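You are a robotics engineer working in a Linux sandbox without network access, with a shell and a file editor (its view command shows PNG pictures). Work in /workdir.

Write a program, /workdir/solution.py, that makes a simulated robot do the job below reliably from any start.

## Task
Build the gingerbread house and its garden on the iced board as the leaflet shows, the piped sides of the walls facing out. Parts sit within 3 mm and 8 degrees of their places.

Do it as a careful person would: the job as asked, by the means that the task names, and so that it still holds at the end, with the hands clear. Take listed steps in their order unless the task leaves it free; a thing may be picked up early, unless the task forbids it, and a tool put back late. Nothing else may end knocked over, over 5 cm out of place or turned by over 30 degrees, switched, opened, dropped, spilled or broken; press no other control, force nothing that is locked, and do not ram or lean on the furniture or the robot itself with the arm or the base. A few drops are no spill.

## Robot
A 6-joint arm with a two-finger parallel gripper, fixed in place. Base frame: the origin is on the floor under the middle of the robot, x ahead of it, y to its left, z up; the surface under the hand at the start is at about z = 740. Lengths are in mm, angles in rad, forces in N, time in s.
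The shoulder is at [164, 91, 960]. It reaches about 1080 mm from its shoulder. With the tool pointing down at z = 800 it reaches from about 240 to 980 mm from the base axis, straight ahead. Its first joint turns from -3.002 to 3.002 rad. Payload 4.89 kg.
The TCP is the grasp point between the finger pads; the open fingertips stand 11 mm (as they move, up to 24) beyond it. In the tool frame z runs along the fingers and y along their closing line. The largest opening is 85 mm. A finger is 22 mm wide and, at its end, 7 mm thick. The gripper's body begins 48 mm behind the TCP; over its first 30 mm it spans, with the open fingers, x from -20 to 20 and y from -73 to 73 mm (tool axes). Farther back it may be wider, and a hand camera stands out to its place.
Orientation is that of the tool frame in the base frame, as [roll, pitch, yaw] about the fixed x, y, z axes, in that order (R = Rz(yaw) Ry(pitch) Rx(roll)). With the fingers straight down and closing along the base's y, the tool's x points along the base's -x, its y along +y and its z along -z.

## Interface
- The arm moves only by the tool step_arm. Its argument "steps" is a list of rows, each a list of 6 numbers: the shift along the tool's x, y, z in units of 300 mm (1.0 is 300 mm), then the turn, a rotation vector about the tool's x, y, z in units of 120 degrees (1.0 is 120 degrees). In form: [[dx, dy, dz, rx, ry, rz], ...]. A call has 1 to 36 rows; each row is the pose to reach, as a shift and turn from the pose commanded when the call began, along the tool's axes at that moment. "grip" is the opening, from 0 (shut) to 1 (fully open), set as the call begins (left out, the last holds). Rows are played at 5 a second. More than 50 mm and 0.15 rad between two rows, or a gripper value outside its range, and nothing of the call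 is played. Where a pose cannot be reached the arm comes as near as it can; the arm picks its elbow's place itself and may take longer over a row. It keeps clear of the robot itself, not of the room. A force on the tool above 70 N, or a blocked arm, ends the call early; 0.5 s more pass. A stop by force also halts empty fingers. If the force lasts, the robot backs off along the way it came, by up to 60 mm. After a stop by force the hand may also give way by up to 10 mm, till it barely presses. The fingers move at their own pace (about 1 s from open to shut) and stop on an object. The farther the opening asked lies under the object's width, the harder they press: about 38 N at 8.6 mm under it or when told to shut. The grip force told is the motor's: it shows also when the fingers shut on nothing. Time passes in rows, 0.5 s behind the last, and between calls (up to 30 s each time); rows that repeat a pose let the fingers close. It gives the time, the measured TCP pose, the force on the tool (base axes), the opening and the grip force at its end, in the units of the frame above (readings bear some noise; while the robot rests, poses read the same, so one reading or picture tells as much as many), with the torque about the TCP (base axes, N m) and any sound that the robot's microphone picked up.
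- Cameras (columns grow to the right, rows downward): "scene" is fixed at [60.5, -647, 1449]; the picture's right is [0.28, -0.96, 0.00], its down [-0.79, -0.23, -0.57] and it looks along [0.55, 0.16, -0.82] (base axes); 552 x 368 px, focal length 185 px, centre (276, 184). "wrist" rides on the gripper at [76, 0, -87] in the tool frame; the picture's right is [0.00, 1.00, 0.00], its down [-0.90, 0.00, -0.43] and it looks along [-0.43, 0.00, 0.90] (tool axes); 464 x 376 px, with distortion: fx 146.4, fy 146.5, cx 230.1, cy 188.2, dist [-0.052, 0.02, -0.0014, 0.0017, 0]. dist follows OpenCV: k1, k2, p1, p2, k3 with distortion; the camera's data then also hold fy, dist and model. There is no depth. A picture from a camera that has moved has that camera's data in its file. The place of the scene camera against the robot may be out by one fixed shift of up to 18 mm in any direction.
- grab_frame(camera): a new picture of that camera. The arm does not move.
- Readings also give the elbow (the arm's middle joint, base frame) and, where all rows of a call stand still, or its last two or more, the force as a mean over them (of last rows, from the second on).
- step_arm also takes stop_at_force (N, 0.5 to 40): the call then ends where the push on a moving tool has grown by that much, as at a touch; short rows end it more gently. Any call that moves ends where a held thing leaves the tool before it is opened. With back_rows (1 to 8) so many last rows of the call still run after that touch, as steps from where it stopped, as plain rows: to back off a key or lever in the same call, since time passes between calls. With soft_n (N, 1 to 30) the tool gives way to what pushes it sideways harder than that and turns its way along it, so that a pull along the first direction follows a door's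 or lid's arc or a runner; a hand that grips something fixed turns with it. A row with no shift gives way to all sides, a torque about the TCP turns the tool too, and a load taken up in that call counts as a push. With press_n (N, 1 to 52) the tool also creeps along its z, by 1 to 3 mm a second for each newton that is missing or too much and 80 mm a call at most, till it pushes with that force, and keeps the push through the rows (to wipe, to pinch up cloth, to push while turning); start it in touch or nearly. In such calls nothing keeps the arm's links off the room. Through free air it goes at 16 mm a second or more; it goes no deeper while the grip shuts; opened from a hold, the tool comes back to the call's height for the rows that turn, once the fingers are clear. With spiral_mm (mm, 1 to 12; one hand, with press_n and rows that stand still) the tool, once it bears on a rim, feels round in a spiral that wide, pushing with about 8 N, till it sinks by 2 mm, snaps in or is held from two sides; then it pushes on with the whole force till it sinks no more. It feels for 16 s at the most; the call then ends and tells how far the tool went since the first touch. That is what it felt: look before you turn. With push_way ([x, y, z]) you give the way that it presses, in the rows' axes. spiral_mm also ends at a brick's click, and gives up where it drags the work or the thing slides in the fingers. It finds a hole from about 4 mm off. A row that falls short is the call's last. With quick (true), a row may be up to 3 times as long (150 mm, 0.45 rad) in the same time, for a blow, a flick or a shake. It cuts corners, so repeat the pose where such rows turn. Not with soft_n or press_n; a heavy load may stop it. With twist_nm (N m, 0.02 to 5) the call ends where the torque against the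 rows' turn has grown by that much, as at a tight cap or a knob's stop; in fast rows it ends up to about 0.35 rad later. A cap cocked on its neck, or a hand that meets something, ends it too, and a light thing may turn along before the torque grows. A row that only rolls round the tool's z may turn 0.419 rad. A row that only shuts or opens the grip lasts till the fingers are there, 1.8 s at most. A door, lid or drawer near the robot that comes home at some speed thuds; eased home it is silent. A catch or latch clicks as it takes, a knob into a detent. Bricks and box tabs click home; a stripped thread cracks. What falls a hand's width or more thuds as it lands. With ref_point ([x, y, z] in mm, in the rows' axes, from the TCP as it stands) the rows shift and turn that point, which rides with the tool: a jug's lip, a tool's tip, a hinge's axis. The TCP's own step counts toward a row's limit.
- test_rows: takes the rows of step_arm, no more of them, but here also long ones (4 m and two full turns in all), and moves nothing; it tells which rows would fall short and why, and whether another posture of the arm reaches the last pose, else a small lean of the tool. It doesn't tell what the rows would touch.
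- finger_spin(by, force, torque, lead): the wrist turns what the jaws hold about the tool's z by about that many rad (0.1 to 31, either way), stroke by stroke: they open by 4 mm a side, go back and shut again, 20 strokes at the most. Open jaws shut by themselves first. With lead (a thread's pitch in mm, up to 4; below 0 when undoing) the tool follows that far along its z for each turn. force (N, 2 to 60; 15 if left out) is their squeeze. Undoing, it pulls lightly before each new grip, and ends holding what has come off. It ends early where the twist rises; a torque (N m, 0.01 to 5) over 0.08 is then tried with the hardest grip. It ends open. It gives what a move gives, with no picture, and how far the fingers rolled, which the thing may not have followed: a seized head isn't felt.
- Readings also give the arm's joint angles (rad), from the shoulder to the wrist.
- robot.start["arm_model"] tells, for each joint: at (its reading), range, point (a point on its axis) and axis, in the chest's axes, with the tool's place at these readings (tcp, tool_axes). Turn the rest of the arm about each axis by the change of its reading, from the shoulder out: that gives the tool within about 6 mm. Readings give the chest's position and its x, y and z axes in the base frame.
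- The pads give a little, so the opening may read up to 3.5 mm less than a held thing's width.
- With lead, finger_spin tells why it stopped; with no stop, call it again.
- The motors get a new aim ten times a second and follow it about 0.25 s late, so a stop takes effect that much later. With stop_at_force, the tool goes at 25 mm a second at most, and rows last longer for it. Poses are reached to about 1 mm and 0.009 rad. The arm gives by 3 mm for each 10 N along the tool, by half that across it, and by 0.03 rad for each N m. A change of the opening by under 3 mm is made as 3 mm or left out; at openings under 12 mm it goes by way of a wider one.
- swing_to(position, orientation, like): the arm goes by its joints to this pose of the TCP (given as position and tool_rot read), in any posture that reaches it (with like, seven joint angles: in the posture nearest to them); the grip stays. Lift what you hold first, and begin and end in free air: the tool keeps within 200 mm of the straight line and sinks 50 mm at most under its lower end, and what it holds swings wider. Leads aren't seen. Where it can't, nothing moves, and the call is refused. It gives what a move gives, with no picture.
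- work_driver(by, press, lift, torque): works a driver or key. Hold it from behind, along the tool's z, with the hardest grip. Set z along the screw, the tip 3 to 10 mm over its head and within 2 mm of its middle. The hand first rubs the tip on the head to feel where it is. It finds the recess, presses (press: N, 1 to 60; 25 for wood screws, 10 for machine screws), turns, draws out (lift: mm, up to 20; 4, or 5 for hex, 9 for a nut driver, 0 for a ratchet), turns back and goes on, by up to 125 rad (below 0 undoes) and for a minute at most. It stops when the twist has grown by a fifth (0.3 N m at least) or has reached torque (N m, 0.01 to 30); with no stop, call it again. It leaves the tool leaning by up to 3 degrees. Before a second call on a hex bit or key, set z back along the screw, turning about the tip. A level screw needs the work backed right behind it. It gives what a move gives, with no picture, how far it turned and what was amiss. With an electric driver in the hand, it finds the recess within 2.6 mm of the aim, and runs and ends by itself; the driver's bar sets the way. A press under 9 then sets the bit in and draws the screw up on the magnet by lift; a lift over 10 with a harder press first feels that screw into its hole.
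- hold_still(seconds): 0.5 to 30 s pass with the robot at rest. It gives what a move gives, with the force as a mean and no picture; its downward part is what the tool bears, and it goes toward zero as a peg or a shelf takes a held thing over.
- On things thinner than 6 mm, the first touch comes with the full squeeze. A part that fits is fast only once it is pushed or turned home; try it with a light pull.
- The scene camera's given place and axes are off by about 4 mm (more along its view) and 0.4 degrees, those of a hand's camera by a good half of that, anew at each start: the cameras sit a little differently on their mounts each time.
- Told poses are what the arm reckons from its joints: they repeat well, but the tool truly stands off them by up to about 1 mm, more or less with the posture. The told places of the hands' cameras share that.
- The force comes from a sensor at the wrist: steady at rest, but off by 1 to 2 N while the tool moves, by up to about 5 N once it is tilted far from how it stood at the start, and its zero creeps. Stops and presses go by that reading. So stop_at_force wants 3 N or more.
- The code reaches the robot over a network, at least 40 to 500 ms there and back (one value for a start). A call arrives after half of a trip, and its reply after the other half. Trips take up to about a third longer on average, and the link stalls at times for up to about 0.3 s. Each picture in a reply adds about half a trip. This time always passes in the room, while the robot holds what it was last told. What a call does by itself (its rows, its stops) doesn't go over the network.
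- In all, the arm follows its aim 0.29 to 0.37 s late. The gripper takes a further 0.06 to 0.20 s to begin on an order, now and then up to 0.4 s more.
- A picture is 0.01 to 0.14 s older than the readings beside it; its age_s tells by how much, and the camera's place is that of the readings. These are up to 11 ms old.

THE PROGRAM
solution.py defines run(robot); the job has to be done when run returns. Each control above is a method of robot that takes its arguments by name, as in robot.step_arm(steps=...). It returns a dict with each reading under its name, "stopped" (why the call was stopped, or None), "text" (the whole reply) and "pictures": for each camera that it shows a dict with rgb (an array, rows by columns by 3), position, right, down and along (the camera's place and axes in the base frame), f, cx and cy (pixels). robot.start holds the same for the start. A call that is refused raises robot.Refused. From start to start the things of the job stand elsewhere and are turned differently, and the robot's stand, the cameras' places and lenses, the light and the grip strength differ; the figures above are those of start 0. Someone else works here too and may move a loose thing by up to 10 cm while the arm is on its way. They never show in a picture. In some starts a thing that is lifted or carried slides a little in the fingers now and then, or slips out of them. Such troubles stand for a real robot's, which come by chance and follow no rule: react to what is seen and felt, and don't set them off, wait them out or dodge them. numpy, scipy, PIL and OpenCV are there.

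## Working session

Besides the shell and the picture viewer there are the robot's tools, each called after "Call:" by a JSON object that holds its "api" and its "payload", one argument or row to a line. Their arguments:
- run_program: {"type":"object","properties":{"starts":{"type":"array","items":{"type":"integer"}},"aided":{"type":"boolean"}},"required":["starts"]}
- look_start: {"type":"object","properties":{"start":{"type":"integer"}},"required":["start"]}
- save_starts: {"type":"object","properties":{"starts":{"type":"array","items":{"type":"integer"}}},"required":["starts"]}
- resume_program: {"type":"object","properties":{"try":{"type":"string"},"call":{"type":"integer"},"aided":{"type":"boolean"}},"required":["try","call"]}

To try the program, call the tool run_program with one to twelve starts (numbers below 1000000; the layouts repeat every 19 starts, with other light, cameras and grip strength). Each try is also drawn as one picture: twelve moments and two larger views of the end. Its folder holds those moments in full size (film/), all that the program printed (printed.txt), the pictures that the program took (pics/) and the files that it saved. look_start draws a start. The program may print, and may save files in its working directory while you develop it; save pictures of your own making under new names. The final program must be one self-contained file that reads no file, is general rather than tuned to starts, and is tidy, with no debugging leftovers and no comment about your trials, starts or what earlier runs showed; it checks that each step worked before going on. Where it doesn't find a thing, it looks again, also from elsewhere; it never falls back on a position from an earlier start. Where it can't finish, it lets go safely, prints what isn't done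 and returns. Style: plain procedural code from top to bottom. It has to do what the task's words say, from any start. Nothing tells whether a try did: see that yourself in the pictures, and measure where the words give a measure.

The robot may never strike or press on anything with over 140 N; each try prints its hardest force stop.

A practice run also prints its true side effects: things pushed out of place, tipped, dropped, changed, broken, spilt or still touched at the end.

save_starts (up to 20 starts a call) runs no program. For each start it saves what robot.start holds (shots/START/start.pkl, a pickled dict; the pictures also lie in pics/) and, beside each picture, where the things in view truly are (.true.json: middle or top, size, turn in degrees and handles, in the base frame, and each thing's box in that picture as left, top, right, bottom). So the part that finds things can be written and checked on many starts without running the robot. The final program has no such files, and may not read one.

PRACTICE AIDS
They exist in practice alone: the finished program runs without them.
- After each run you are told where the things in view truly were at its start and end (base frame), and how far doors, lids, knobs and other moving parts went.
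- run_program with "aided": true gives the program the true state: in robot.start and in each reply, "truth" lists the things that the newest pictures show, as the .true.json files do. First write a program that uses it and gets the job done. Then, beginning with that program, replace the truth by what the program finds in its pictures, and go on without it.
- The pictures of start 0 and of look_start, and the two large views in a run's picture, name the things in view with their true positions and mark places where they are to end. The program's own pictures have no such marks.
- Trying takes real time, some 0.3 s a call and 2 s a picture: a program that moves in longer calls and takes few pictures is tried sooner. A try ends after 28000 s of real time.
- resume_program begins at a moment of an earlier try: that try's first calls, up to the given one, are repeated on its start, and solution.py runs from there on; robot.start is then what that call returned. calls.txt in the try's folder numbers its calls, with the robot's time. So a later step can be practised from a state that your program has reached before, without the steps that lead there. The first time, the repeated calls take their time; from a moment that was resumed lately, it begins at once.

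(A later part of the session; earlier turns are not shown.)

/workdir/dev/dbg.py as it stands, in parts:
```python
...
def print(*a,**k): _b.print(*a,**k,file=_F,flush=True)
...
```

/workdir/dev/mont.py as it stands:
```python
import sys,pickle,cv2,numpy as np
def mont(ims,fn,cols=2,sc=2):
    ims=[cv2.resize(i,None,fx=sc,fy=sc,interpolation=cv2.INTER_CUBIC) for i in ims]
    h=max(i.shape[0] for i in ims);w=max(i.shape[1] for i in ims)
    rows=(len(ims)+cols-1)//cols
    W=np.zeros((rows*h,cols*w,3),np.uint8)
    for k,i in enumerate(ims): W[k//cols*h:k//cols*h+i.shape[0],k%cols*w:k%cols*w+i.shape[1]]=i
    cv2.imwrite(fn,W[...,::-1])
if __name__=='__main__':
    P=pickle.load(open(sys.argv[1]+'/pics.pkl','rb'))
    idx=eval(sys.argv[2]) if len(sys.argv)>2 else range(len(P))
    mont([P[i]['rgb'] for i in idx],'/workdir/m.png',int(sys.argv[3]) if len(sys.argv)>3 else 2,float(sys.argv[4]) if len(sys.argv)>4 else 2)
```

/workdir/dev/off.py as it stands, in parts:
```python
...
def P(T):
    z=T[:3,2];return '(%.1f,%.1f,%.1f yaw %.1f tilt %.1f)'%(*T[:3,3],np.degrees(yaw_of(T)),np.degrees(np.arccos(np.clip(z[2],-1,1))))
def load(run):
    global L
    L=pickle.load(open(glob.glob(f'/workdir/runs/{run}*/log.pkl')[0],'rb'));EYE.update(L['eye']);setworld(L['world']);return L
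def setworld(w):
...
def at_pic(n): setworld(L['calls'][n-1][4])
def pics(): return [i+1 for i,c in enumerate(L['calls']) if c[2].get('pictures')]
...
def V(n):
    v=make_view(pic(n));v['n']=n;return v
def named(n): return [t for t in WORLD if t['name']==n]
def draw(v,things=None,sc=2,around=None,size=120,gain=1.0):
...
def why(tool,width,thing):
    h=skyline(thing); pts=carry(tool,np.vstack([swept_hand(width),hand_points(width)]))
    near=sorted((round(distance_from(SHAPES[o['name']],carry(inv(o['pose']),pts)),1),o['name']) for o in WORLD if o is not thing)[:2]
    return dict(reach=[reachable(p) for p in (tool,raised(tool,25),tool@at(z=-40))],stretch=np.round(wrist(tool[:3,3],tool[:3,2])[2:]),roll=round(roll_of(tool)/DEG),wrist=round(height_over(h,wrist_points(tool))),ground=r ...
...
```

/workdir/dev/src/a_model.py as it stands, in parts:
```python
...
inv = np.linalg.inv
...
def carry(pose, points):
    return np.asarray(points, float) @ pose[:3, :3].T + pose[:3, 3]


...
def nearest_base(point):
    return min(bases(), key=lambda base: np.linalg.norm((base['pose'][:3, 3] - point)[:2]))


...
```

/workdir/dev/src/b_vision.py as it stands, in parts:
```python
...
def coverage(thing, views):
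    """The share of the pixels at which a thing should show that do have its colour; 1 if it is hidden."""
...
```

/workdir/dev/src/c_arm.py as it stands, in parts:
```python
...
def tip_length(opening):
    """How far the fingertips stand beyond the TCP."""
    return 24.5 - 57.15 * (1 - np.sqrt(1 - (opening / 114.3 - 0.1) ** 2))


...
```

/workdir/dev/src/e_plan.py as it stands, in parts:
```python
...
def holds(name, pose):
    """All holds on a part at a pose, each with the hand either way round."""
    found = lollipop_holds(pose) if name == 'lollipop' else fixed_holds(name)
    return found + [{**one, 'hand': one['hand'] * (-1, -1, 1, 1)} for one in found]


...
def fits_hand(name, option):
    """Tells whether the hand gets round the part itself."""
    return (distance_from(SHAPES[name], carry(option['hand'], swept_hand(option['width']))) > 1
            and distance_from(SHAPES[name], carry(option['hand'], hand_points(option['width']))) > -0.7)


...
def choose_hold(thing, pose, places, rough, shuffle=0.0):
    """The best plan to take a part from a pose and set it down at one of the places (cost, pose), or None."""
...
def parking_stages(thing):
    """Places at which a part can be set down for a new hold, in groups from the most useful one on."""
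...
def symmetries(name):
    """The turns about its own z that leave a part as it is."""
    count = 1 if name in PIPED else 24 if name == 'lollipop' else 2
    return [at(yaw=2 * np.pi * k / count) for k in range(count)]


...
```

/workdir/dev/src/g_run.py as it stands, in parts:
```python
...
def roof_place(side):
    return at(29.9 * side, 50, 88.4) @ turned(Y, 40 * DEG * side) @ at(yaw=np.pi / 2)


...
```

View /workdir/runs/021_start209/film.png

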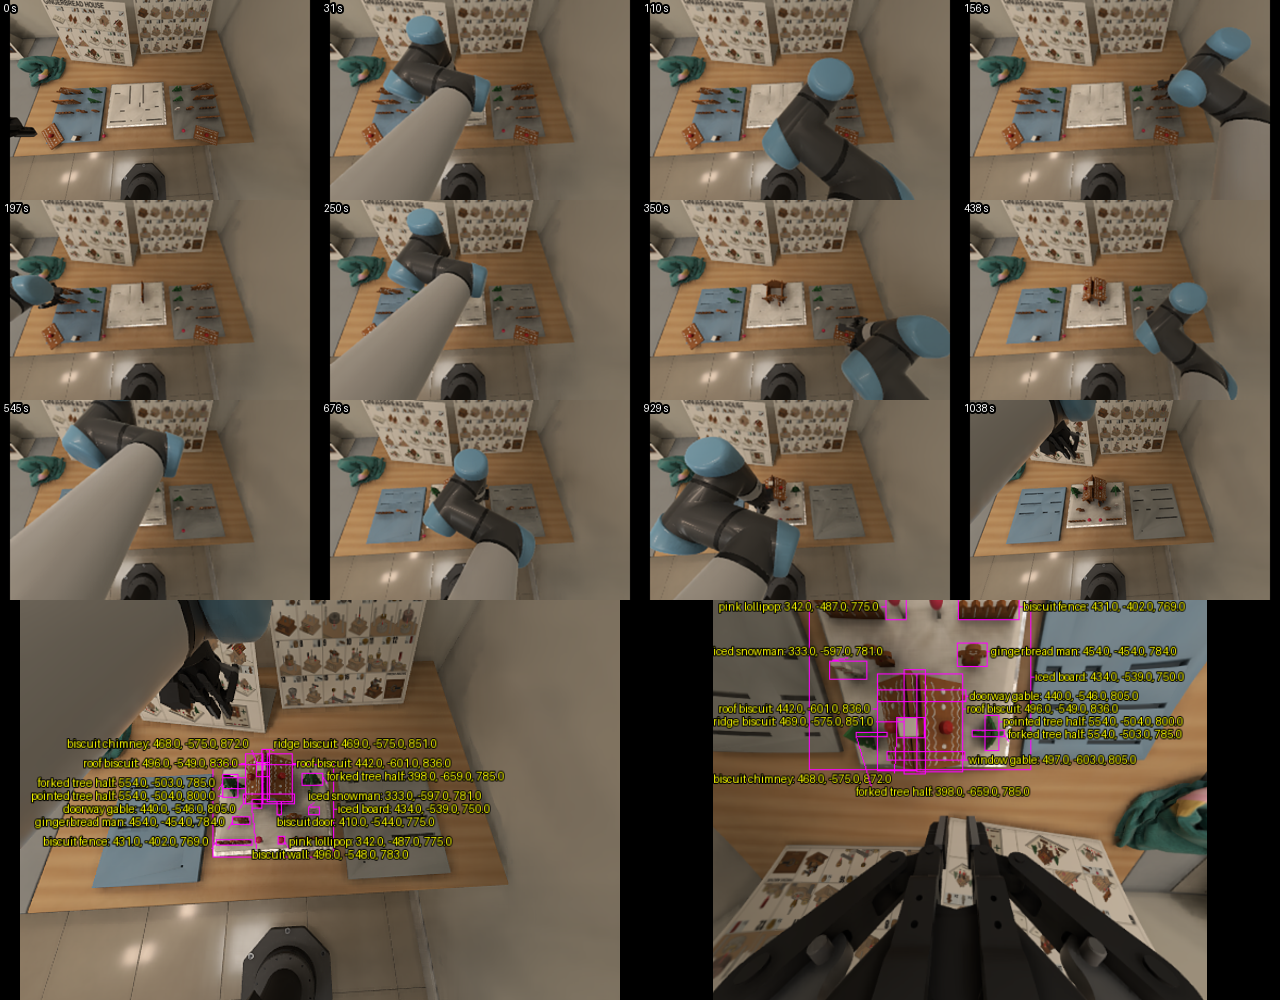

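```bash
cd /workdir; grep -v "     fit" runs/021_start209/log.txt | cut -c1-170 | awk '/=====/{printf "\n"} {printf "%s |",$0}' | sed 's/  */ /g; s/plan@[0-9]* cost \([0-9.]*\) w \([0-9]*\)[^|]*|/plan \1 w\2|/g; s/coverage@[0-9]*: [a-z ]*/cov /g' | cut -c1-700
```

```text
 search_base@2: board True | search_base@15: grey rack True cpu 6 | search_base@19: blue rack True cpu 5 | sightings@23: roof ['(48.9,-652.4,753.8 yaw -155.9 tilt 1.5)', '(622.3,-135.6,754.2 yaw -2.8 tilt 4.9)', '(79.3,-638.0,749.8 yaw 23.3 tilt 7.2)'] cpu 12 | sightings@27: roof ['(49.0,-653.1,754.0 yaw 24.0 tilt 0.4)'] | cov 0.72 | cov 0.72 | examine@27: roof (49.4,-653.0,754.0 yaw 23.7 tilt 0.0) None | sightings@31: roof ['(619.4,-135.9,754.1 yaw -4.3 tilt 0.9)'] | cov 0.72 | cov 0.72 | examine@31: roof (619.7,-136.0,754.0 yaw -4.5 tilt 0.0) None | sightings@31: lollipop ['(431.1,-304.8,752.2 yaw -118.2 tilt 165.8)', '(150.0,-588.2,784.2 yaw -43.5 tilt 137.9)'] cpu 12 | sightings@35: loll
===== wall 47 | piping@51: 1 0.000 | piping@51: -1 0.313 | cov 0.86 | plan 1.7 w6| cov 0.75 | take@56: opening 5.2 force 27.0 | sink@60: -0.1 xy [0.2 0.2] | piping@66: 1 0.005 | piping@66: -1 0.252 | cov 0.82 | build@66: done [0.6 0.4] |
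===== wall 66 | piping@70: 1 0.002 | piping@70: -1 0.373 | cov 0.81 | plan 1.7 w6| cov 0.68 | take@75: opening 5.2 force 27.4 | sink@79: -0.2 xy [0.2 0.3] | piping@85: 1 0.000 | piping@85: -1 0.323 | cov 0.81 | build@85: done [0.6 0.6] |
===== window gable 85 | piping@89: 1 0.018 | piping@89: -1 0.519 | cov 0.82 | plan 2.0 w6| cov 0.71 | take@94: opening 4.8 force 27.8 | sink@98: -0.0 xy [-0.2 -0.4] | piping@104: 1 0.011 | piping@104: -1 0.310 | cov 0.81 | build@104: done [1.1 0.5] |
===== doorway gable 104 | piping@108: 1 0.034 | piping@108: -1 0.345 | cov 0.79 | plan 1.8 w6| cov 0.60 | take@113: opening 4.8 force 27.7 | sink@117: 0.2 xy [-0. -0.1] | piping@123: 1 0.022 | piping@123: -1 0.260 | cov 0.79 | build@123: done [1.4 0.1] |
===== door 123 | cov 0.62 | plan 4.2 w6| cov 0.52 | take@132: opening 5.6 force 27.8 | sink@136: 0.1 xy [ 0.3 -0.2] | cov 0.74 | build@142: done [0.9 0.3] |
===== roof 142 | sightings@146: roof ['(49.0,-653.4,753.7 yaw 23.6 tilt 0.7)'] | cov 0.72 | cov 0.72 | examine@146: roof (49.3,-652.9,754.0 yaw 23.7 tilt 0.0) None | plan 7.6 w66| cov 0.71 | take@151: opening 65.2 force 3.7 | sink@155: -0.1 xy [-0.2 0.3] | cov 0.72 | build@161: done [1.3 1.5] |
===== roof 161 | sightings@166: roof ['(619.6,-136.1,755.3 yaw 175.5 tilt 1.3)'] | cov 0.73 | cov 0.73 | examine@166: roof (619.7,-136.3,754.0 yaw 175.5 tilt 0.0) None | plan 7.6 w66| cov 0.69 | take@171: opening 65.6 force 3.7 | sink@175: -0.4 xy [ 0.6 -0.1] | cov 0.72 | build@181: done [1. 1.5] |
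===== ridge 181 | cov 0.81 | plan 6.6 w6| cov 0.77 | take@190: opening 5.2 force 27.8 | sink@194: 0.3 xy [0.4 0.3] | cov 0.86 | build@200: done [1.3 0.9] |
===== chimney 200 | sightings@204: chimney ['(512.9,-217.7,773.7 yaw 120.5 tilt 1.4)'] | cov 0.61 | cov 0.46 | cov 0.61 | cov 0.45 | sightings@208: chimney ['(512.9,-217.5,773.9 yaw -61.6 tilt 0.5)'] | cov 0.62 | cov 0.54 | cov 0.62 | cov 0.54 | examine@208: chimney (513.1,-217.3,771.5 yaw -62.4 tilt 0.0) None cpu 9 | plan 1.1 w22| cov 0.63 | take@213: opening 21.6 force 3.2 | sink@217: -0.3 xy [ 0.1 -0.4] | cov 1.00 | build@223: done [1.1 0.3] cpu 10 |
===== forked tree 223 | cov 0.90 | plan 1.8 w6| cov 0.89 | take@232: opening 4.4 force 27.5 | sink@236: -0.1 xy [-0.1 -0.2] | cov 0.81 | build@242: done [0.1 0.4] |
===== forked tree 242 | cov 0.87 | plan 1.8 w6| cov 0.86 | take@251: opening 5.2 force 27.4 | sink@255: 0.1 xy [-0.3 -0.3] | cov 0.79 | build@261: done [0.9 0.2] |
===== pointed tree 261 | cov 0.95 | plan 5.6 w6| cov 0.92 | take@270: opening 4.4 force 27.7 | sink@274: 0.2 xy [-0.1 0.1] | cov 0.85 | build@280: done [0.7 0.6] |
===== pointed tree 280 | cov 0.90 | plan 6.3 w6| cov 0.80 | take@289: opening 4.8 force 27.0 | sink@293: 0.0 xy [-0.1 -0.2] | cov 0.83 | build@299: done [0.9 0.5] |
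===== snowman 299 | cov 1.00 | plan 1.8 w6| cov 1.00 | take@308: opening 4.8 force 27.8 | sink@312: -0.1 xy [ 0.3 -0.4] | cov 1.00 | build@318: done [0.5 0.2] |
===== man 318 | cov 0.78 | plan 2.1 w6| cov 0.71 | take@327: opening 5.2 force 28.3 | sink@331: -0.1 xy [-0. 0.6] | cov 0.74 | build@337: done [0.6 0.2] |
===== man 337 | cov 0.72 | plan 1.8 w6| cov 0.60 | take@346: opening 4.8 force 27.4 | sink@350: 0.1 xy [-0.3 0.1] | cov 0.73 | build@356: done [0.7 0.3] |
===== lollipop 356 | sightings@360: lollipop ['(430.3,-304.8,751.3 yaw 51.0 tilt 80.6)'] | cov 0.77 | cov 0.77 | examine@360: lollipop (430.4,-304.6,748.9 yaw -108.9 tilt 80.2) None | plan 15.6 w18| cov 0.51 | take@365: opening 16.8 force 29.9 | sink@369: 0.4 xy [ 0. -0.] | cov 0.76 | build@376: done [2. 3.3] |
===== lollipop 376 | sightings@380: lollipop ['(149.9,-589.6,786.5 yaw -32.5 tilt 34.1)'] | cov 0.81 | cov 0.80 | examine@380: lollipop (149.8,-589.5,785.6 yaw -0.0 tilt 1.4) None | plan 3.1 w18| cov 0.71 | take@385: opening 17.2 force 30.2 | sink@390: 7.9 xy [-0.1 0.1] | cov 0.77 | build@397: done [0.9 0.5] |
===== fence 397 | cov 0.84 | plan 3.1 w6| cov 0.70 | take@407: opening 5.6 force 29.2 | sink@411: -0.0 xy [ 0. -0.5] | cov 0.76 | build@417: done [1.1 0.6] |
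===== fence 417 | cov 0.68 | plan 3.1 w6| cov 0.68 | take@426: opening 4.8 force 28.2 | sink@430: 0.4 xy [ 0.6 -0.7] | cov 0.71 | build@436: done [1.2 0.6] | cov 0.82 | cov 0.74 | cov 0.45 | cov 0.53 | cov 0.60 | cov 0.63 | cov 0.61 | cov 0.82 | cov 0.98 | cov 0.78 | cov 0.70 | cov 0.80 | cov 0.73 | cov 1.00 | cov 0.73 | cov 0.70 | cov 0.66 | cov 0.65 | cov 0.67 | cov 0.55 | disturbed@444: amiss[2, 16] cpu 7 |
===== window gable 444 | piping@448: 1 0.624 | piping@448: -1 0.364 | cov 0.60 | choose_detour@448: NOPLAN-wind | piping@452: 1 0.396 | piping@452: -1 0.660 | cov 0.56 | choose_detour@452: NOPLAN-wind | piping@456: 1 0.388 | piping@456: -1 0.834 | cov 0.57 | build@456: FAIL-wind cpu 6 |
===== lollipop 456 | cov 0.73 | build@460: done [2.7 5.4] | cov 0.84 | cov 0.78 | cov 0.55 | cov 0.57 | cov 0.64 | cov 0.61 | cov 0.82 | cov 0.99 | cov 0.78 | cov 0.73 | cov 0.80 | cov 0.74 | cov 1.00 | cov 0.73 | cov 0.71 | cov 0.68 | cov 0.68 | cov 0.55 | cov 0.66 | disturbed@468: none cpu 7 |
===== window gable 468 | piping@472: 1 0.559 | piping@472: -1 0.773 | cov 0.53 | choose_detour@472: NOPLAN-wind | piping@476: 1 0.373 | piping@476: -1 0.818 | cov 0.53 | choose_detour@476: NOPLAN-wind | piping@480: 1 0.495 | piping@480: -1 0.850 | cov 0.52 | build@480: FAIL-wind cpu 6 | cov 0.80 | cov 0.76 | cov 0.53 | cov 0.62 | cov 0.64 | cov 0.62 | cov 0.82 | cov 0.99 | cov 0.76 | cov 0.73 | cov 0.80 | cov 0.77 | cov 1.00 | cov 0.73 | cov 0.71 | cov 0.66 | cov 0.69 | cov 0.56 | cov 0.67 | disturbed@488: amiss[16] cpu 7 |Not in place: window gable, lollipop |EVENTS amiss[2, 16] NOPLAN-wind NOPLAN-wind FAIL-wind NOPLAN-wind NOPLAN-wind FAIL-wind amiss[16] |
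```

```bash
cd /workdir && cat > dev/lg.sh <<'E'
#!/bin/bash
# usage: lg.sh run [pattern]: condensed log
grep -v "     fit" /workdir/runs/$1*/log.txt | grep -v -E "piping|sightings" | cut -c1-200 | awk '/=====/{printf "\n"} {printf "%s |",$0}' | sed 's/  */ /g; s/coverage@[0-9]*: [a-z ]*/c/g; s/ | c0/ 0/g;s/opening //g;s/ yaw / /g;s/ tilt /\//g' | if [ -n "$2" ]; then grep -E "$2"; else sed 's/plan@[0-9]* cost \([0-9.]*\) w \([0-9]*\)[^|]*|/plan \1 w\2|/g'; fi | cut -c1-${3:-900}
E
chmod +x dev/lg.sh; dev/lg.sh 021_start218 "roof|lolli|amiss" 1500
```

```text
 search_base@2: board True | search_base@15: grey rack True cpu 6 | search_base@19: blue rack True cpu 5 0.67 0.67 | examine@27: roof (185.6,-671.3,754.0 -131.5/0.0) None 0.68 0.67 0.67 0.67 | examine@35: roof (781.3,-109.3,754.0 93.7/12.4) None cpu 7 0.79 0.79 | examine@39: lollipop (605.3,-237.2,786.6 -0.0/1.0) None 0.72 0.72 | examine@43: lollipop (315.5,-522.7,749.5 150.4/124.3) None 0.46 0.51 0.46 0.51 0.51 0.41 0.51 0.41 | examine@51: chimney (737.2,-227.9,771.5 -145.2/0.0) None cpu 6 |
===== roof 146 0.67 0.67 0.66 0.66 | examine@154: roof (781.3,-109.3,754.3 93.7/12.6) None cpu 5 | plan@154 cost 13.1 w 17 tool (782.0,-105.5,788.8 -160.0/165.2) -> (667.4,-537.5,857.7 144.4/163.1) goal (656.4,-522.7,828.4 40.4/40.0) [] 0.58 | take@159: 17.3 force 6.9 | sink@163: 0.8 xy [ 0.2 -0.5] 0.67 | build@169: done [1. 0.8] cpu 6 |
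===== roof 169 0.68 0.68 | examine@173: roof (185.8,-671.2,754.0 -131.4/0.0) None | plan@173 cost 7.6 w 66 tool (185.8,-671.2,772.8 48.6/180.0) -> (609.8,-467.9,842.8 40.4/140.0) goal (617.6,-477.1,828.4 -139.6/40.0) [] 0.65 | ! 178 stopped in row 1: the held thing left the tool; the commanded pose is [] | DROP-roof (185.7,-671.6,779.2 48.4/179.6) | ! 186 stopped in row 5: the held thing left the tool; the commanded pose is ['heard: thud'] 0.95 0.98 0.98 0.94 | examine@197: roof (214.7,-828.3,761.3 138.0/179.8) None cpu 10 | seek@197: seek-roof cpu 12 | choose_detour@197: NOPLAN-roof 0.98 0.98 0.98 0.98 | examine@206: roof (214.6,-828.4,761.2 -42.1/179.9) None cpu 11 | choose_detour@206: NOPLAN-roof 0.99 0.99 0.98 0.98 | examine@215: roof (214.8,-828.2,760.8 137.9/179.3) None cpu 11 | build@215: FAIL-roof cpu 37 |
===== lollipop 349 0.72 0.72 | examine@353: lollipop (315.6,-522.8,749.7 150.4/123.3) None | choose_detour@353: det-loll cpu 4 | plan@353 cost 12.6 w 18 tool (319.1,-516.7,770.1 -119.6/180.0) -> (266.1,-599.4,782.6 -131.4/136.9) goal (272.0,-592.7,762.9 138.6/80.2) [] 0.56 | take@358: 17.6 force 27.1 | sink@362: 0.2 xy [ 0.3 -0. ] 0.78 0.78 | examine@369: lollipop (271.8,-592.3,762.9 141.1/80.2) None | plan@369 cost 12.5 w 18 tool (274.9,-588.5,782.5 -128.9/150.0) -> (525.2,-628.7,799.2 -139.7/129.8) goal (539.3,-616.8,791.0 130.3/0.0) [10] 0.71 | take@375: 17.6 force 26.9 | sink@379: 0.3 xy [-0. 0.1] 0.70 | build@385: done [0.8 0.3] cpu 10 |
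===== lollipop 385 0.80 0.79 | examine@389: lollipop (605.4,-236.9,785.8 0.0/0.3) None | plan@389 cost 3.1 w 18 tool (605.4,-236.9,798.2 150.0/180.0) -> (505.7,-577.6,803.4 130.4/179.7) goal (505.6,-577.5,791.0 -19.6/0.0) [10] 0.71 | take@394: 16.9 force 27.2 | sink@398: 0.7 xy [-0. -0.1] 0.68 | build@404: done [2.2 4.8] |
===== fence 425 0.64 | plan@430 cost 3.1 w 6 tool (789.9,-215.7,783.5 -137.4/179.9) -> (460.8,-524.5,789.4 130.3/180.0) goal (460.8,-524.5,750.0 130.3/0.0) [10] 0.53 | take@435: 5.0 force 26.5 | sink@439: 0.2 xy [ 0.2 -0.6] 0.71 | build@445: done [0.5 0.4] 0.88 0.77 0.78 0.74 0.64 0.58 0.81 0.77 0.74 0.71 | c1.00 0.54 0.51 0.45 0.45 0.45 0.48 | disturbed@453: amiss[16, 17, 18, 19] cpu 7 |
===== roof 453 0.98 0.98 0.98 0.98 | examine@461: roof (214.8,-828.3,761.5 -42.0/179.6) None cpu 7 | choose_detour@461: NOPLAN-roof 0.98 0.98 0.98 0.98 | examine@471: roof (214.5,-828.2,761.1 -42.2/179.2) None cpu 7 | choose_detour@471: NOPLAN-roof 0.98 0.98 0.98 0.98 | examine@480: roof (214.9,-828.4,761.5 -41.9/179.4) None cpu 6 | build@480: FAIL-roof cpu 22 |
===== lollipop 480 0.71 | build@484: done [1. 0.3] |
===== lollipop 484 0.68 | build@488: done [2.2 4.9] |
===== roof 505 0.98 0.98 0.98 0.98 | examine@513: roof (214.8,-828.2,761.0 -41.9/179.5) None cpu 10 | choose_detour@513: NOPLAN-roof 0.98 0.98 0.98 0.97 | examine@523: roof (214.7,-828.1,761.3 137.9/179.2) None cpu 7 | choose_detour@523: NOPLAN-roof 0.98 0.98 0.98 0.98 | examine@532: roof (214.7,-828.5,761.3 -41.8/179.5) None cpu 7 | build@532: FAIL-roof cpu 26 0.90 0.74 0.68 0.74 0.60 0.56 0.73 0.69 0.70 0.69 | c1.00 0.65 0.65 0.60 0.63 0.57 0.57 | disturbed@540: none cpu 6 |Not in place: roof, ridge, chimney |EVENTS DROP-roof seek-roof NOPLAN-roof NOPLAN-roof FAIL-roof det-loll amiss[16, 17, 18, 19] NOPLAN-roof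 NOPLAN-roof FAIL-roof NOPLAN-roof NOPLAN-roof FAIL-roof |
```

View /workdir/runs/021_start218/film.png

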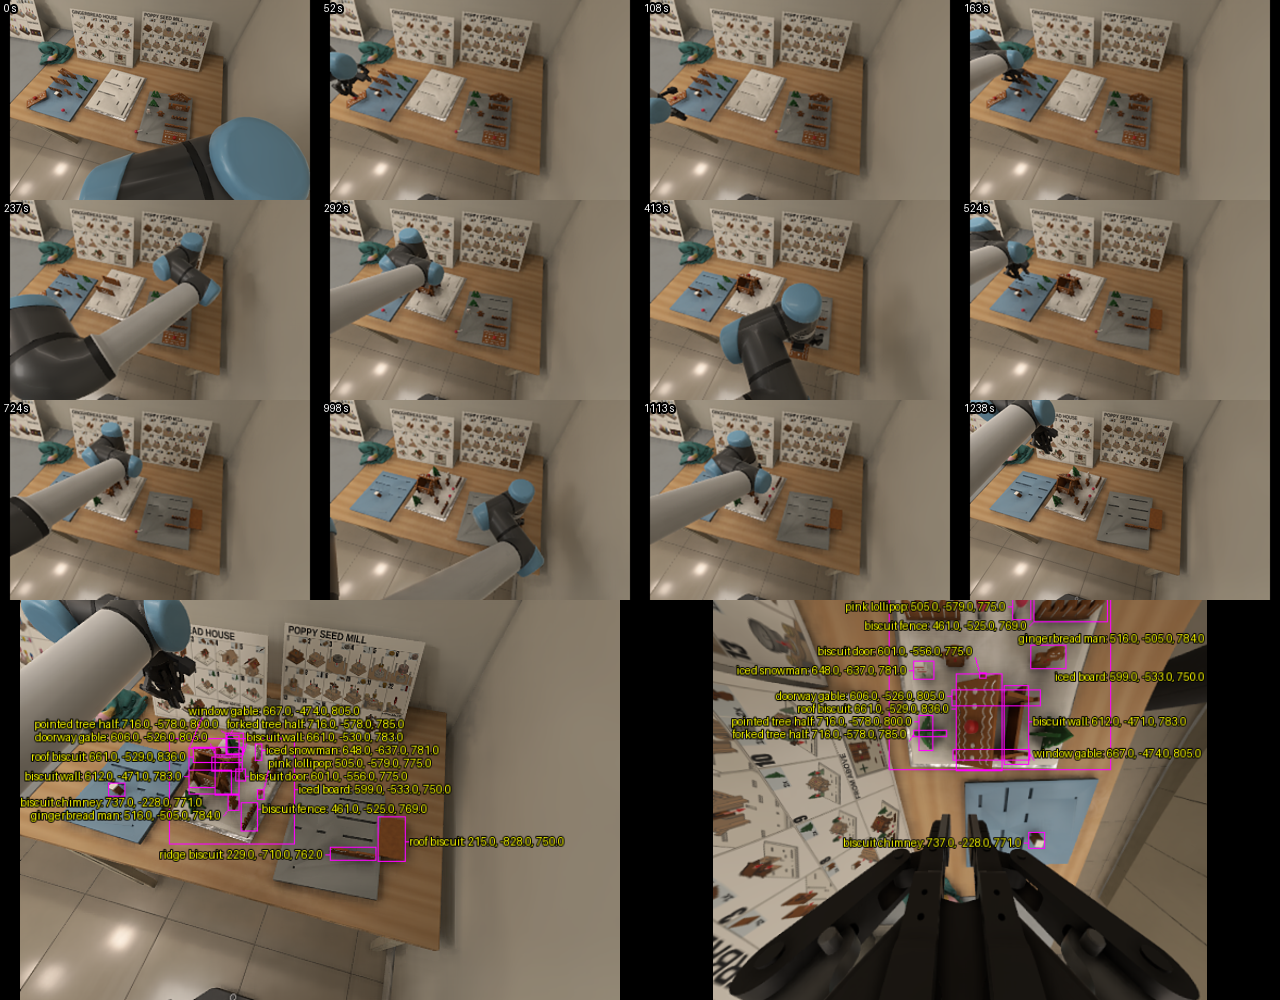

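```bash
cd /workdir && cat >> dev/off.py <<'E'
def calls(a,b):
    for i,(k,kw,q,aim,w) in list(enumerate(L['calls'],1))[a-1:b]:
        if k=='grab_frame': print(i,'pic');continue
        print(i,k,len(kw.get('steps',[])),{x:(round(y*85,1) if x=='grip' else y) for x,y in kw.items() if x!='steps'},'t',q['time_s'],q['position'],'F',q['force'],'o',q['opening'],q['finger_force'],(q.get('stopped') or '')[:50])
E
python - <<'E'
exec(open('dev/off.py').read())
load('021_start218'); calls(174,189); print(L['calls'][177][2]['text']); print(L['calls'][185][2]['text'])
ims=[]
for n in (175,181,183):
    if n in pics(): at_pic(n); ims.append(draw(V(n),[],1.3))
print([n for n in pics() if 170<n<200])
E
```

```text
174 step_arm 14 {'grip': np.float64(75.0)} t 398.4 [186.1, -671.8, 813.2] F [0.2, 0.4, 0.3] o 75.6 0.1 
175 pic
176 step_arm 11 {'stop_at_force': 5} t 401.7 [185.9, -671.8, 773.3] F [0.5, 0.3, 0.6] o 75.6 0.0 
177 step_arm 3 {'grip': np.float64(64.0)} t 404.8 [185.9, -671.7, 773.4] F [0.4, 0.4, 1.2] o 64.4 25.6 
178 step_arm 2 {} t 405.6 [185.7, -671.6, 779.2] F [0.2, 0.8, 0.2] o 65.5 3.6 stopped in row 1: the held thing left the tool; th
179 step_arm 3 {'grip': 42.5} t 407.0 [185.6, -671.6, 819.3] F [0.3, 0.6, -0.6] o 64.4 21.7 
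180 step_arm 14 {} t 410.7 [92.4, -662.6, 943.0] F [0.5, 0.8, -0.2] o 64.4 21.7 
181 pic
182 step_arm 5 {} t 412.8 [164.9, -579.8, 943.0] F [0.4, 0.0, -0.7] o 64.4 22.2 
183 pic
184 step_arm 14 {} t 416.8 [94.6, -692.3, 943.0] F [0.8, 0.7, 0.3] o 64.4 21.0 
185 pic
186 step_arm 5 {} t 418.4 [177.3, -765.0, 942.9] F [0.5, 0.7, -0.3] o 43.6 0.8 stopped in row 5: the held thing left the tool; th
187 step_arm 2 {} t 419.6 [177.5, -764.9, 973.2] F [0.8, 0.2, 0.0] o 42.1 0.0 
188 step_arm 3 {} t 421.1 [176.6, -764.9, 942.7] F [0.4, 0.3, 0.9] o 42.1 0.2 
189 pic
time_s: 405.6
position: [185.7, -671.6, 779.2]
tool_rot: [3.138, 0.005, 0.845]
force: [0.2, 0.8, 0.2]
torque: [-0.11, 0.04, -0.01]
opening: 65.5
finger_force: 3.6
joint angles: [-1.583, 0.71, 0.0, 1.592, 2.307, 1.571, 0.714]
elbow: [64.0, -277.2, 1282.1]
joints allow a turn about the tool's z of: [2.269, -3.665]
chest position: [-0.1, 0.1, 960.0]
chest axes: [[1.0, 0.0, 0.0], [0.0, 1.0, 0.0], [0.0, 0.0, 1.0]]
stopped in row 1: the held thing left the tool; the commanded pose is now the measured one
time_s: 418.4
position: [177.3, -765.0, 942.9]
tool_rot: [-3.139, -0.003, 0.852]
force: [0.5, 0.7, -0.3]
mean force: [1.29, -0.26, 0.21]
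torque: [-0.09, 0.07, 0.02]
opening: 43.6
finger_force: 0.8
joint angles: [-1.593, 0.726, 0.0, 1.084, 1.805, 1.569, 0.698]
elbow: [61.2, -281.9, 1277.8]
joints allow a turn about the tool's z of: [2.269, -3.665]
chest position: [-0.1, 0.1, 960.0]
chest axes: [[1.0, 0.0001, 0.0], [-0.0001, 1.0, 0.0], [0.0, 0.0, 1.0]]
heard: thud
stopped in row 5: the held thing left the tool; the commanded pose is now the measured one
[171, 173, 175, 181, 183, 185, 189, 191, 193, 195, 197, 199]
```

```bash
cd /workdir && python - <<'E'
exec(open('dev/off.py').read())
load('021_start209'); calls(149,157); calls(169,173); calls(211,215)
load('021_start218'); calls(157,165)
E
grep -h -B3 -A3 "left the tool" runs/019_start*/log.txt runs/016_start12/log.txt | cut -c1-150 | head -70
```

```text
149 step_arm 10 {'stop_at_force': 5} t 353.8 [49.5, -653.8, 772.5] F [0.1, -0.6, 0.4] o 75.6 0.1 
150 step_arm 3 {'grip': np.float64(64.0)} t 356.5 [49.5, -653.7, 772.6] F [0.4, -0.5, -0.4] o 65.2 3.3 
151 step_arm 3 {} t 358.0 [49.8, -653.5, 788.8] F [0.0, -0.2, -1.1] o 65.2 3.7 
152 step_arm 17 {} t 362.3 [438.8, -603.2, 865.0] F [0.6, 0.6, -2.2] o 65.2 4.4 
153 pic
154 step_arm 2 {} t 364.1 [438.0, -604.1, 862.7] F [1.0, 0.6, -2.3] o 65.2 3.5 
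155 step_arm 17 {'stop_at_force': 4} t 368.4 [438.2, -603.8, 842.5] F [0.8, 0.7, 0.5] o 65.2 3.4 
156 step_arm 3 {'grip': np.float64(75.0)} t 370.1 [438.2, -603.9, 841.4] F [0.8, 0.6, -1.6] o 75.2 0.1 
157 step_arm 3 {} t 371.6 [419.9, -621.6, 872.8] F [0.7, 0.8, -2.4] o 75.2 0.1 
169 step_arm 10 {'stop_at_force': 5} t 402.0 [619.2, -136.1, 772.4] F [-0.1, -0.3, -0.2] o 75.2 0.0 
170 step_arm 3 {'grip': np.float64(64.0)} t 403.7 [619.2, -136.1, 772.6] F [0.0, -0.3, 0.5] o 65.6 3.9 
171 step_arm 3 {} t 405.2 [619.0, -136.2, 789.0] F [0.0, -0.1, -1.2] o 65.6 3.7 
172 step_arm 17 {} t 409.5 [497.9, -544.9, 864.9] F [-0.5, -1.0, 0.2] o 65.6 3.9 
173 pic
211 step_arm 10 {'stop_at_force': 5} t 486.9 [513.1, -217.1, 795.4] F [0.4, -0.2, -0.3] o 30.8 0.1 
212 step_arm 3 {'grip': 20.0} t 488.8 [513.1, -217.1, 795.5] F [0.2, -0.1, 0.4] o 21.6 3.9 
213 step_arm 3 {} t 490.3 [513.0, -216.9, 811.2] F [0.0, -0.1, -0.8] o 21.6 3.2 
214 step_arm 15 {} t 494.2 [469.5, -574.7, 925.1] F [0.2, -0.2, -0.2] o 21.6 3.6 
215 pic
157 step_arm 10 {'stop_at_force': 5} t 363.1 [782.2, -106.0, 788.4] F [0.1, 0.3, 0.4] o 25.9 0.1 
158 step_arm 3 {'grip': 15.0} t 364.9 [782.2, -106.0, 788.4] F [0.0, 0.6, 0.6] o 17.3 7.6 
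159 step_arm 3 {} t 366.3 [782.0, -105.9, 804.4] F [0.3, 0.4, -0.3] o 17.3 6.9 
160 step_arm 18 {} t 370.8 [667.8, -537.3, 879.4] F [0.1, 0.1, -0.3] o 17.3 7.1 
161 pic
162 step_arm 2 {} t 372.3 [667.5, -538.1, 877.5] F [0.2, 0.2, -0.4] o 17.3 6.4 
163 step_arm 17 {'stop_at_force': 4} t 376.4 [667.3, -538.4, 858.1] F [0.6, 0.0, 0.7] o 17.3 7.0 stopped in row 17: the force on the tool changed b
164 step_arm 3 {'grip': 26.0} t 378.0 [667.3, -538.4, 858.1] F [0.9, 0.4, 0.2] o 25.6 0.1 
165 step_arm 3 {} t 379.4 [670.3, -549.5, 895.8] F [0.6, 0.1, -1.0] o 25.6 0.0 
plan (np.float64(2.2), '(684.9,-421.4,830.9 yaw -136.6 tilt 180.0)', '(594.1,-547.2,846.9 yaw 134.2 tilt 180.0)')
gripview 266
gripped pointed tree 4.8 [-0.08 -0.08  0.34 -0.   -0.    0.  ] [0.4 0.5 0.5]
  ! 268 stopped in row 5: the held thing left the tool; the commanded pose is now the measured one []
DROP pointed tree 0.0 [ 668.5 -443.6  859.8] [ 668.57 -443.72  773.21] from [ 684.88 -421.39  744.01] to [ 594.1  -547.23  760.  ]
dropviews [270, 272]
===== snowman
--
plan (np.float64(1.3), '(806.1,-176.2,804.4 yaw -134.4 tilt 180.0)', '(602.5,-561.5,810.4 yaw 38.4 tilt 180.0)')
gripview 65
gripped wall 5.8 [-0.41 -0.13  0.24 -0.   -0.   -0.  ] [0.1 0.4 0.6]
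  ! 67 stopped in row 10: the held thing left the tool; the commanded pose is now the measured one ['heard: thud']
DROP wall 0.0 [ 753.3 -275.4  906. ] [ 753.08 -275.17  845.81] from [ 806.09 -176.17  744.01] to [ 602.46 -561.48  750.  ]
dropviews [69, 71]
===== window gable
--
   fit pointed tree [211] share 0.55 d [ 0.1  0.2  0.   0.  -0.   0. ] (418.7,-655.2,744.0 yaw -136.3 tilt 0.0)
plan (np.float64(2.0), '(418.7,-655.2,830.5 yaw 43.7 tilt 180.0)', '(539.8,-588.8,846.5 yaw 135.0 tilt 180.0)')
gripped pointed tree 4.4 [ 0.    0.03 -0.4   0.    0.   -0.  ] [-0.8 -0.4  0.4]
  ! 216 stopped in row 4: the held thing left the tool; the commanded pose is now the measured one []
held pointed tree 217 0.0 [[-1.0, 0.0, 0.0, -0.005], [0.0, 1.0, -0.0, 0.0], [-0.0, 0.0, -1.0, 86.8967], [0.0, 0.0, 0.0, 1.0]]
   fit board [217] share 0.91 d [ 0.2 -0.5 -0.   0.   0.  -0.1] (574.5,-468.4,740.0 yaw -135.1 tilt 0.0)
  lower 61.5 [-0.02 -0.06  0.19  0.   -0.   -0.  ] [-0.5  0.  -0.1]
--
   fit lollipop [307, 309] share 0.85 d [ 0.1 -0.3 -0.4 -0.   0.   0. ] (626.0,-186.5,786.1 yaw -0.0 tilt 1.4)
plan (np.float64(1.0), '(626.0,-186.5,798.1 yaw -150.0 tilt 180.0)', '(522.6,-379.1,803.0 yaw -85.0 tilt 179.4)')
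gripped lollipop 17.7 [-0.06 -0.39 -0.37  0.01 -0.    0.  ] [-0.3 -0.6  0. ]
  ! 314 stopped in row 5: the held thing left the tool; the commanded pose is now the measured one []
held lollipop 315 0.0 [[-0.866, -0.5, 0.0058, 0.0878], [-0.4999, 0.866, 0.0078, 0.0], [-0.0089, 0.0039, -1.0, 12.3682], [0.0, 0.0, 0.0, 1.0]]
   fit board [315] share 0.89 d [-0.4  0.  -0.   0.   0.   0. ] (575.2,-468.1,740.0 yaw -134.9 tilt 0.0)
  lower 11.5 [-0.23 -0.34  0.06 -0.   -0.   -0.  ] [0.2 0.  0.5]
--
   fit fence [324] share 0.72 d [ 0.3 -0.   0.   0.  -0.  -0.1] (272.3,-718.9,744.0 yaw -136.4 tilt 0.0)
plan (np.float64(1.3), '(272.3,-718.9,784.0 yaw 43.6 tilt 180.0)', '(437.0,-464.7,790.0 yaw 44.9 tilt 180.0)')
gripped fence 4.4 [ 0.36 -0.33 -0.3  -0.   -0.    0.  ] [-0.5  0.1  0. ]
  ! 329 stopped in row 5: the held thing left the tool; the commanded pose is now the measured one []
held fence 330 0.0 [[-1.0, 0.0, -0.002, -0.2761], [0.0, 1.0, -0.0, -0.0], [0.002, -0.0, -1.0, 40.2978], [0.0, 0.0, 0.0, 1.0]]
   fit board [330] share 0.00 d [-0.  0.  0. -0. -0.  0.] (574.9,-468.4,740.0 yaw -135.1 tilt 0.0)
  lower 11.5 [-0.37 -0.66  0.1   0.    0.   -0.  ] [ 0.2 -0.6 -0.2]
--
   fit fence [339] share 0.68 d [ 0.   0.1  0.   0.5 -0.  -0. ] (811.3,-167.6,744.0 yaw -137.7 tilt 0.5)
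plan (np.float64(1.3), '(811.0,-167.3,784.0 yaw 42.3 tilt 179.5)', '(570.8,-330.0,790.0 yaw 45.1 tilt 180.0)')
gripped fence 4.8 [ 0.13 -0.15  0.2   0.   -0.    0.  ] [-0.5  0.3  0. ]
  ! 344 stopped in row 6: the held thing left the tool; the commanded pose is now the measured one []
held fence 345 0.0 [[-1.0, 0.0, -0.0, -0.1259], [0.0, 1.0, 0.0, -0.0], [0.0, -0.0, -1.0, 39.7999], [0.0, 0.0, 0.0, 1.0]]
   fit board [345] share 0.00 d [ 0. -0.  0.  0.  0. -0.] (574.5,-467.8,740.0 yaw -134.9 tilt 0.0)
  lower 11.5 [ 0.04 -0.05 -0.2  -0.   -0.01  0.  ] [ 0.  -0.9  0.2]
```

```bash
cd /workdir && cat >> dev/off.py <<'E'
def plan_world(k):
    p=[p for p in L['plans'] if p['n']==k][0]; setworld(p['world'])
    return [t for t in named(p['name']) if np.allclose(t['pose'],p['pose'])][0]
def PL(p): return p and 'cost %.1f w %d tips %s appr %s lean %.0f->%.0f goal %s'%(p['cost'],p['width'],carry(p['hand'],(0,0,tip_length(p['width']))).round(1),p['hand'][:3,2].round(2),np.degrees(np.arccos(min(1,-p['tool'][2,2]))),np.degrees(np.arccos(min(1,-(p['goal']@p['hand'])[2,2]))),P(p['goal']))
E
python - <<'E'
exec(open('dev/off.py').read())
load('021_start218'); t=plan_world(197); b=named('board')[0]
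print(P(inv(nearest_base(t['pose'][:3,3])['pose'])@t['pose']))
goals=[(0,b['pose']@roof_place(-1)@s) for s in symmetries('roof')]
print(PL(choose_hold(t,goals[0][1],goals,False)))
st=parking_stages(t); print([len(s) for s in st])
p=choose_hold(t,t['pose'],st[1],True); print(PL(p))
if p:
    print(PL(choose_hold(t,p['goal'],goals,False)),PL(choose_hold(t,p['goal'],st[0],True)))
for o in holds('roof',t['pose']):
    tool=t['pose']@o['hand']
    if o['width']==66 and -.8<tool[2,2]<-.6 and abs(o['pinch'][0,3])<13 and o['cost']<5: print(o['pinch'][:3,3],o['hand'][:3,2].round(2),fits_hand('roof',o),why(tool,66,t))
E
```

```text
(154.1,17.6,21.3 yaw -90.7 tilt 179.8)
cost 6.6 w 66 tips [0.  0.  1.2] appr [ 0.  0. -1.] lean 40->40 goal (617.6,-477.1,828.4 yaw 40.4 tilt 40.0)
[28, 16]
cost 11.2 w 66 tips [-9.   0.  -1.5] appr [-0.57  0.    0.82] lean 35->55 goal (305.9,-776.6,802.0 yaw 70.1 tilt 90.0)
None None
[-12.    0.    4.8] [0.71 0.   0.71] True {'reach': [np.False_, np.False_, np.False_], 'stretch': array([912., 999.]), 'roll': 210, 'wrist': 128, 'ground': np.float64(16.3), 'near': [(np.float64(2.5), 'grey rack'), (np.float64(14.3), 'fence')]}
[-12.    0.    4.8] [0.79 0.   0.62] True {'reach': [np.False_, np.False_, np.False_], 'stretch': array([ 939., 1018.]), 'roll': 206, 'wrist': 103, 'ground': np.float64(16.3), 'near': [(np.float64(2.5), 'grey rack'), (np.float64(16.3), 'fence')]}
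[-12.    0.    4.8] [-0.71  0.    0.71] True {'reach': [np.True_, np.True_, np.True_], 'stretch': array([623., 720.]), 'roll': 226, 'wrist': 92, 'ground': np.float64(16.3), 'near': [(np.float64(2.5), 'grey rack'), (np.float64(4.4), 'fence')]}
[-12.    0.    4.8] [-0.79  0.    0.62] True {'reach': [np.True_, np.True_, np.True_], 'stretch': array([616., 704.]), 'roll': 224, 'wrist': 61, 'ground': np.float64(10.4), 'near': [(np.float64(0.8), 'grey rack'), (np.float64(2.6), 'fence')]}
[0.  0.  4.8] [0.71 0.   0.71] True {'reach': [np.False_, np.False_, np.False_], 'stretch': array([902., 988.]), 'roll': 210, 'wrist': 128, 'ground': np.float64(16.3), 'near': [(np.float64(2.5), 'grey rack'), (np.float64(4.8), 'fence')]}
[0.  0.  4.8] [0.79 0.   0.62] True {'reach': [np.False_, np.False_, np.False_], 'stretch': array([ 928., 1007.]), 'roll': 206, 'wrist': 103, 'ground': np.float64(16.3), 'near': [(np.float64(2.5), 'grey rack'), (np.float64(5.9), 'fence')]}
[0.  0.  4.8] [-0.71  0.    0.71] True {'reach': [np.True_, np.True_, np.True_], 'stretch': array([614., 711.]), 'roll': 227, 'wrist': 93, 'ground': np.float64(16.3), 'near': [(np.float64(1.8), 'fence'), (np.float64(2.5), 'grey rack')]}
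[0.  0.  4.8] [-0.79  0.    0.62] True {'reach': [np.True_, np.True_, np.True_], 'stretch': array([607., 696.]), 'roll': 225, 'wrist': 62, 'ground': np.float64(10.4), 'near': [(np.float64(0.5), 'grey rack'), (np.float64(1.8), 'fence')]}
[12.   0.   4.8] [0.71 0.   0.71] True {'reach': [np.False_, np.False_, np.False_], 'stretch': array([891., 978.]), 'roll': 210, 'wrist': 128, 'ground': np.float64(16.3), 'near': [(np.float64(2.5), 'grey rack'), (np.float64(3.8), 'fence')]}
[12.   0.   4.8] [0.79 0.   0.62] True {'reach': [np.False_, np.False_, np.False_], 'stretch': array([918., 997.]), 'roll': 206, 'wrist': 104, 'ground': np.float64(16.3), 'near': [(np.float64(2.5), 'grey rack'), (np.float64(3.8), 'fence')]}
[12.   0.   4.8] [-0.71  0.    0.71] True {'reach': [np.True_, np.True_, np.True_], 'stretch': array([605., 703.]), 'roll': 228, 'wrist': 94, 'ground': np.float64(16.3), 'near': [(np.float64(2.5), 'grey rack'), (np.float64(2.8), 'fence')]}
[12.   0.   4.8] [-0.79  0.    0.62] True {'reach': [np.True_, np.True_, np.True_], 'stretch': array([598., 688.]), 'roll': 226, 'wrist': 63, 'ground': np.float64(10.4), 'near': [(np.float64(0.2), 'grey rack'), (np.float64(2.8), 'fence')]}
[-12.    0.    4.8] [0.71 0.   0.71] True {'reach': [np.False_, np.False_, np.False_], 'stretch': array([912., 999.]), 'roll': 30, 'wrist': 128, 'ground': np.float64(16.3), 'near': [(np.float64(2.5), 'grey rack'), (np.float64(14.3), 'fence')]}
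[-12.    0.    4.8] [0.79 0.   0.62] True {'reach': [np.False_, np.False_, np.False_], 'stretch': array([ 939., 1018.]), 'roll': 26, 'wrist': 103, 'ground': np.float64(10.5), 'near': [(np.float64(2.5), 'grey rack'), (np.float64(16.3), 'fence')]}
[-12.    0.    4.8] [-0.71  0.    0.71] True {'reach': [np.True_, np.True_, np.True_], 'stretch': array([623., 720.]), 'roll': 46, 'wrist': 92, 'ground': np.float64(16.3), 'near': [(np.float64(2.5), 'grey rack'), (np.float64(4.4), 'fence')]}
[-12.    0.    4.8] [-0.79  0.    0.62] True {'reach': [np.True_, np.True_, np.True_], 'stretch': array([616., 704.]), 'roll': 44, 'wrist': 61, 'ground': np.float64(16.3), 'near': [(np.float64(2.5), 'grey rack'), (np.float64(2.6), 'fence')]}
[0.  0.  4.8] [0.71 0.   0.71] True {'reach': [np.False_, np.False_, np.False_], 'stretch': array([902., 988.]), 'roll': 30, 'wrist': 128, 'ground': np.float64(16.3), 'near': [(np.float64(2.5), 'grey rack'), (np.float64(4.8), 'fence')]}
[0.  0.  4.8] [0.79 0.   0.62] True {'reach': [np.False_, np.False_, np.False_], 'stretch': array([ 928., 1007.]), 'roll': 26, 'wrist': 103, 'ground': np.float64(10.5), 'near': [(np.float64(2.5), 'grey rack'), (np.float64(5.9), 'fence')]}
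[0.  0.  4.8] [-0.71  0.    0.71] True {'reach': [np.True_, np.True_, np.True_], 'stretch': array([614., 711.]), 'roll': 47, 'wrist': 93, 'ground': np.float64(16.3), 'near': [(np.float64(1.8), 'fence'), (np.float64(2.5), 'grey rack')]}
[0.  0.  4.8] [-0.79  0.    0.62] True {'reach': [np.True_, np.True_, np.True_], 'stretch': array([607., 696.]), 'roll': 45, 'wrist': 62, 'ground': np.float64(16.3), 'near': [(np.float64(1.8), 'fence'), (np.float64(2.5), 'grey rack')]}
[12.   0.   4.8] [0.71 0.   0.71] True {'reach': [np.False_, np.False_, np.False_], 'stretch': array([891., 978.]), 'roll': 30, 'wrist': 128, 'ground': np.float64(16.3), 'near': [(np.float64(2.5), 'grey rack'), (np.float64(3.8), 'fence')]}
[12.   0.   4.8] [0.79 0.   0.62] True {'reach': [np.False_, np.False_, np.False_], 'stretch': array([918., 997.]), 'roll': 26, 'wrist': 104, 'ground': np.float64(10.5), 'near': [(np.float64(2.5), 'grey rack'), (np.float64(3.8), 'fence')]}
[12.   0.   4.8] [-0.71  0.    0.71] True {'reach': [np.True_, np.True_, np.True_], 'stretch': array([605., 703.]), 'roll': 48, 'wrist': 94, 'ground': np.float64(16.3), 'near': [(np.float64(2.5), 'grey rack'), (np.float64(2.8), 'fence')]}
[12.   0.   4.8] [-0.79  0.    0.62] True {'reach': [np.True_, np.True_, np.True_], 'stretch': array([598., 688.]), 'roll': 46, 'wrist': 63, 'ground': np.float64(16.3), 'near': [(np.float64(2.5), 'grey rack'), (np.float64(2.8), 'fence')]}
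```

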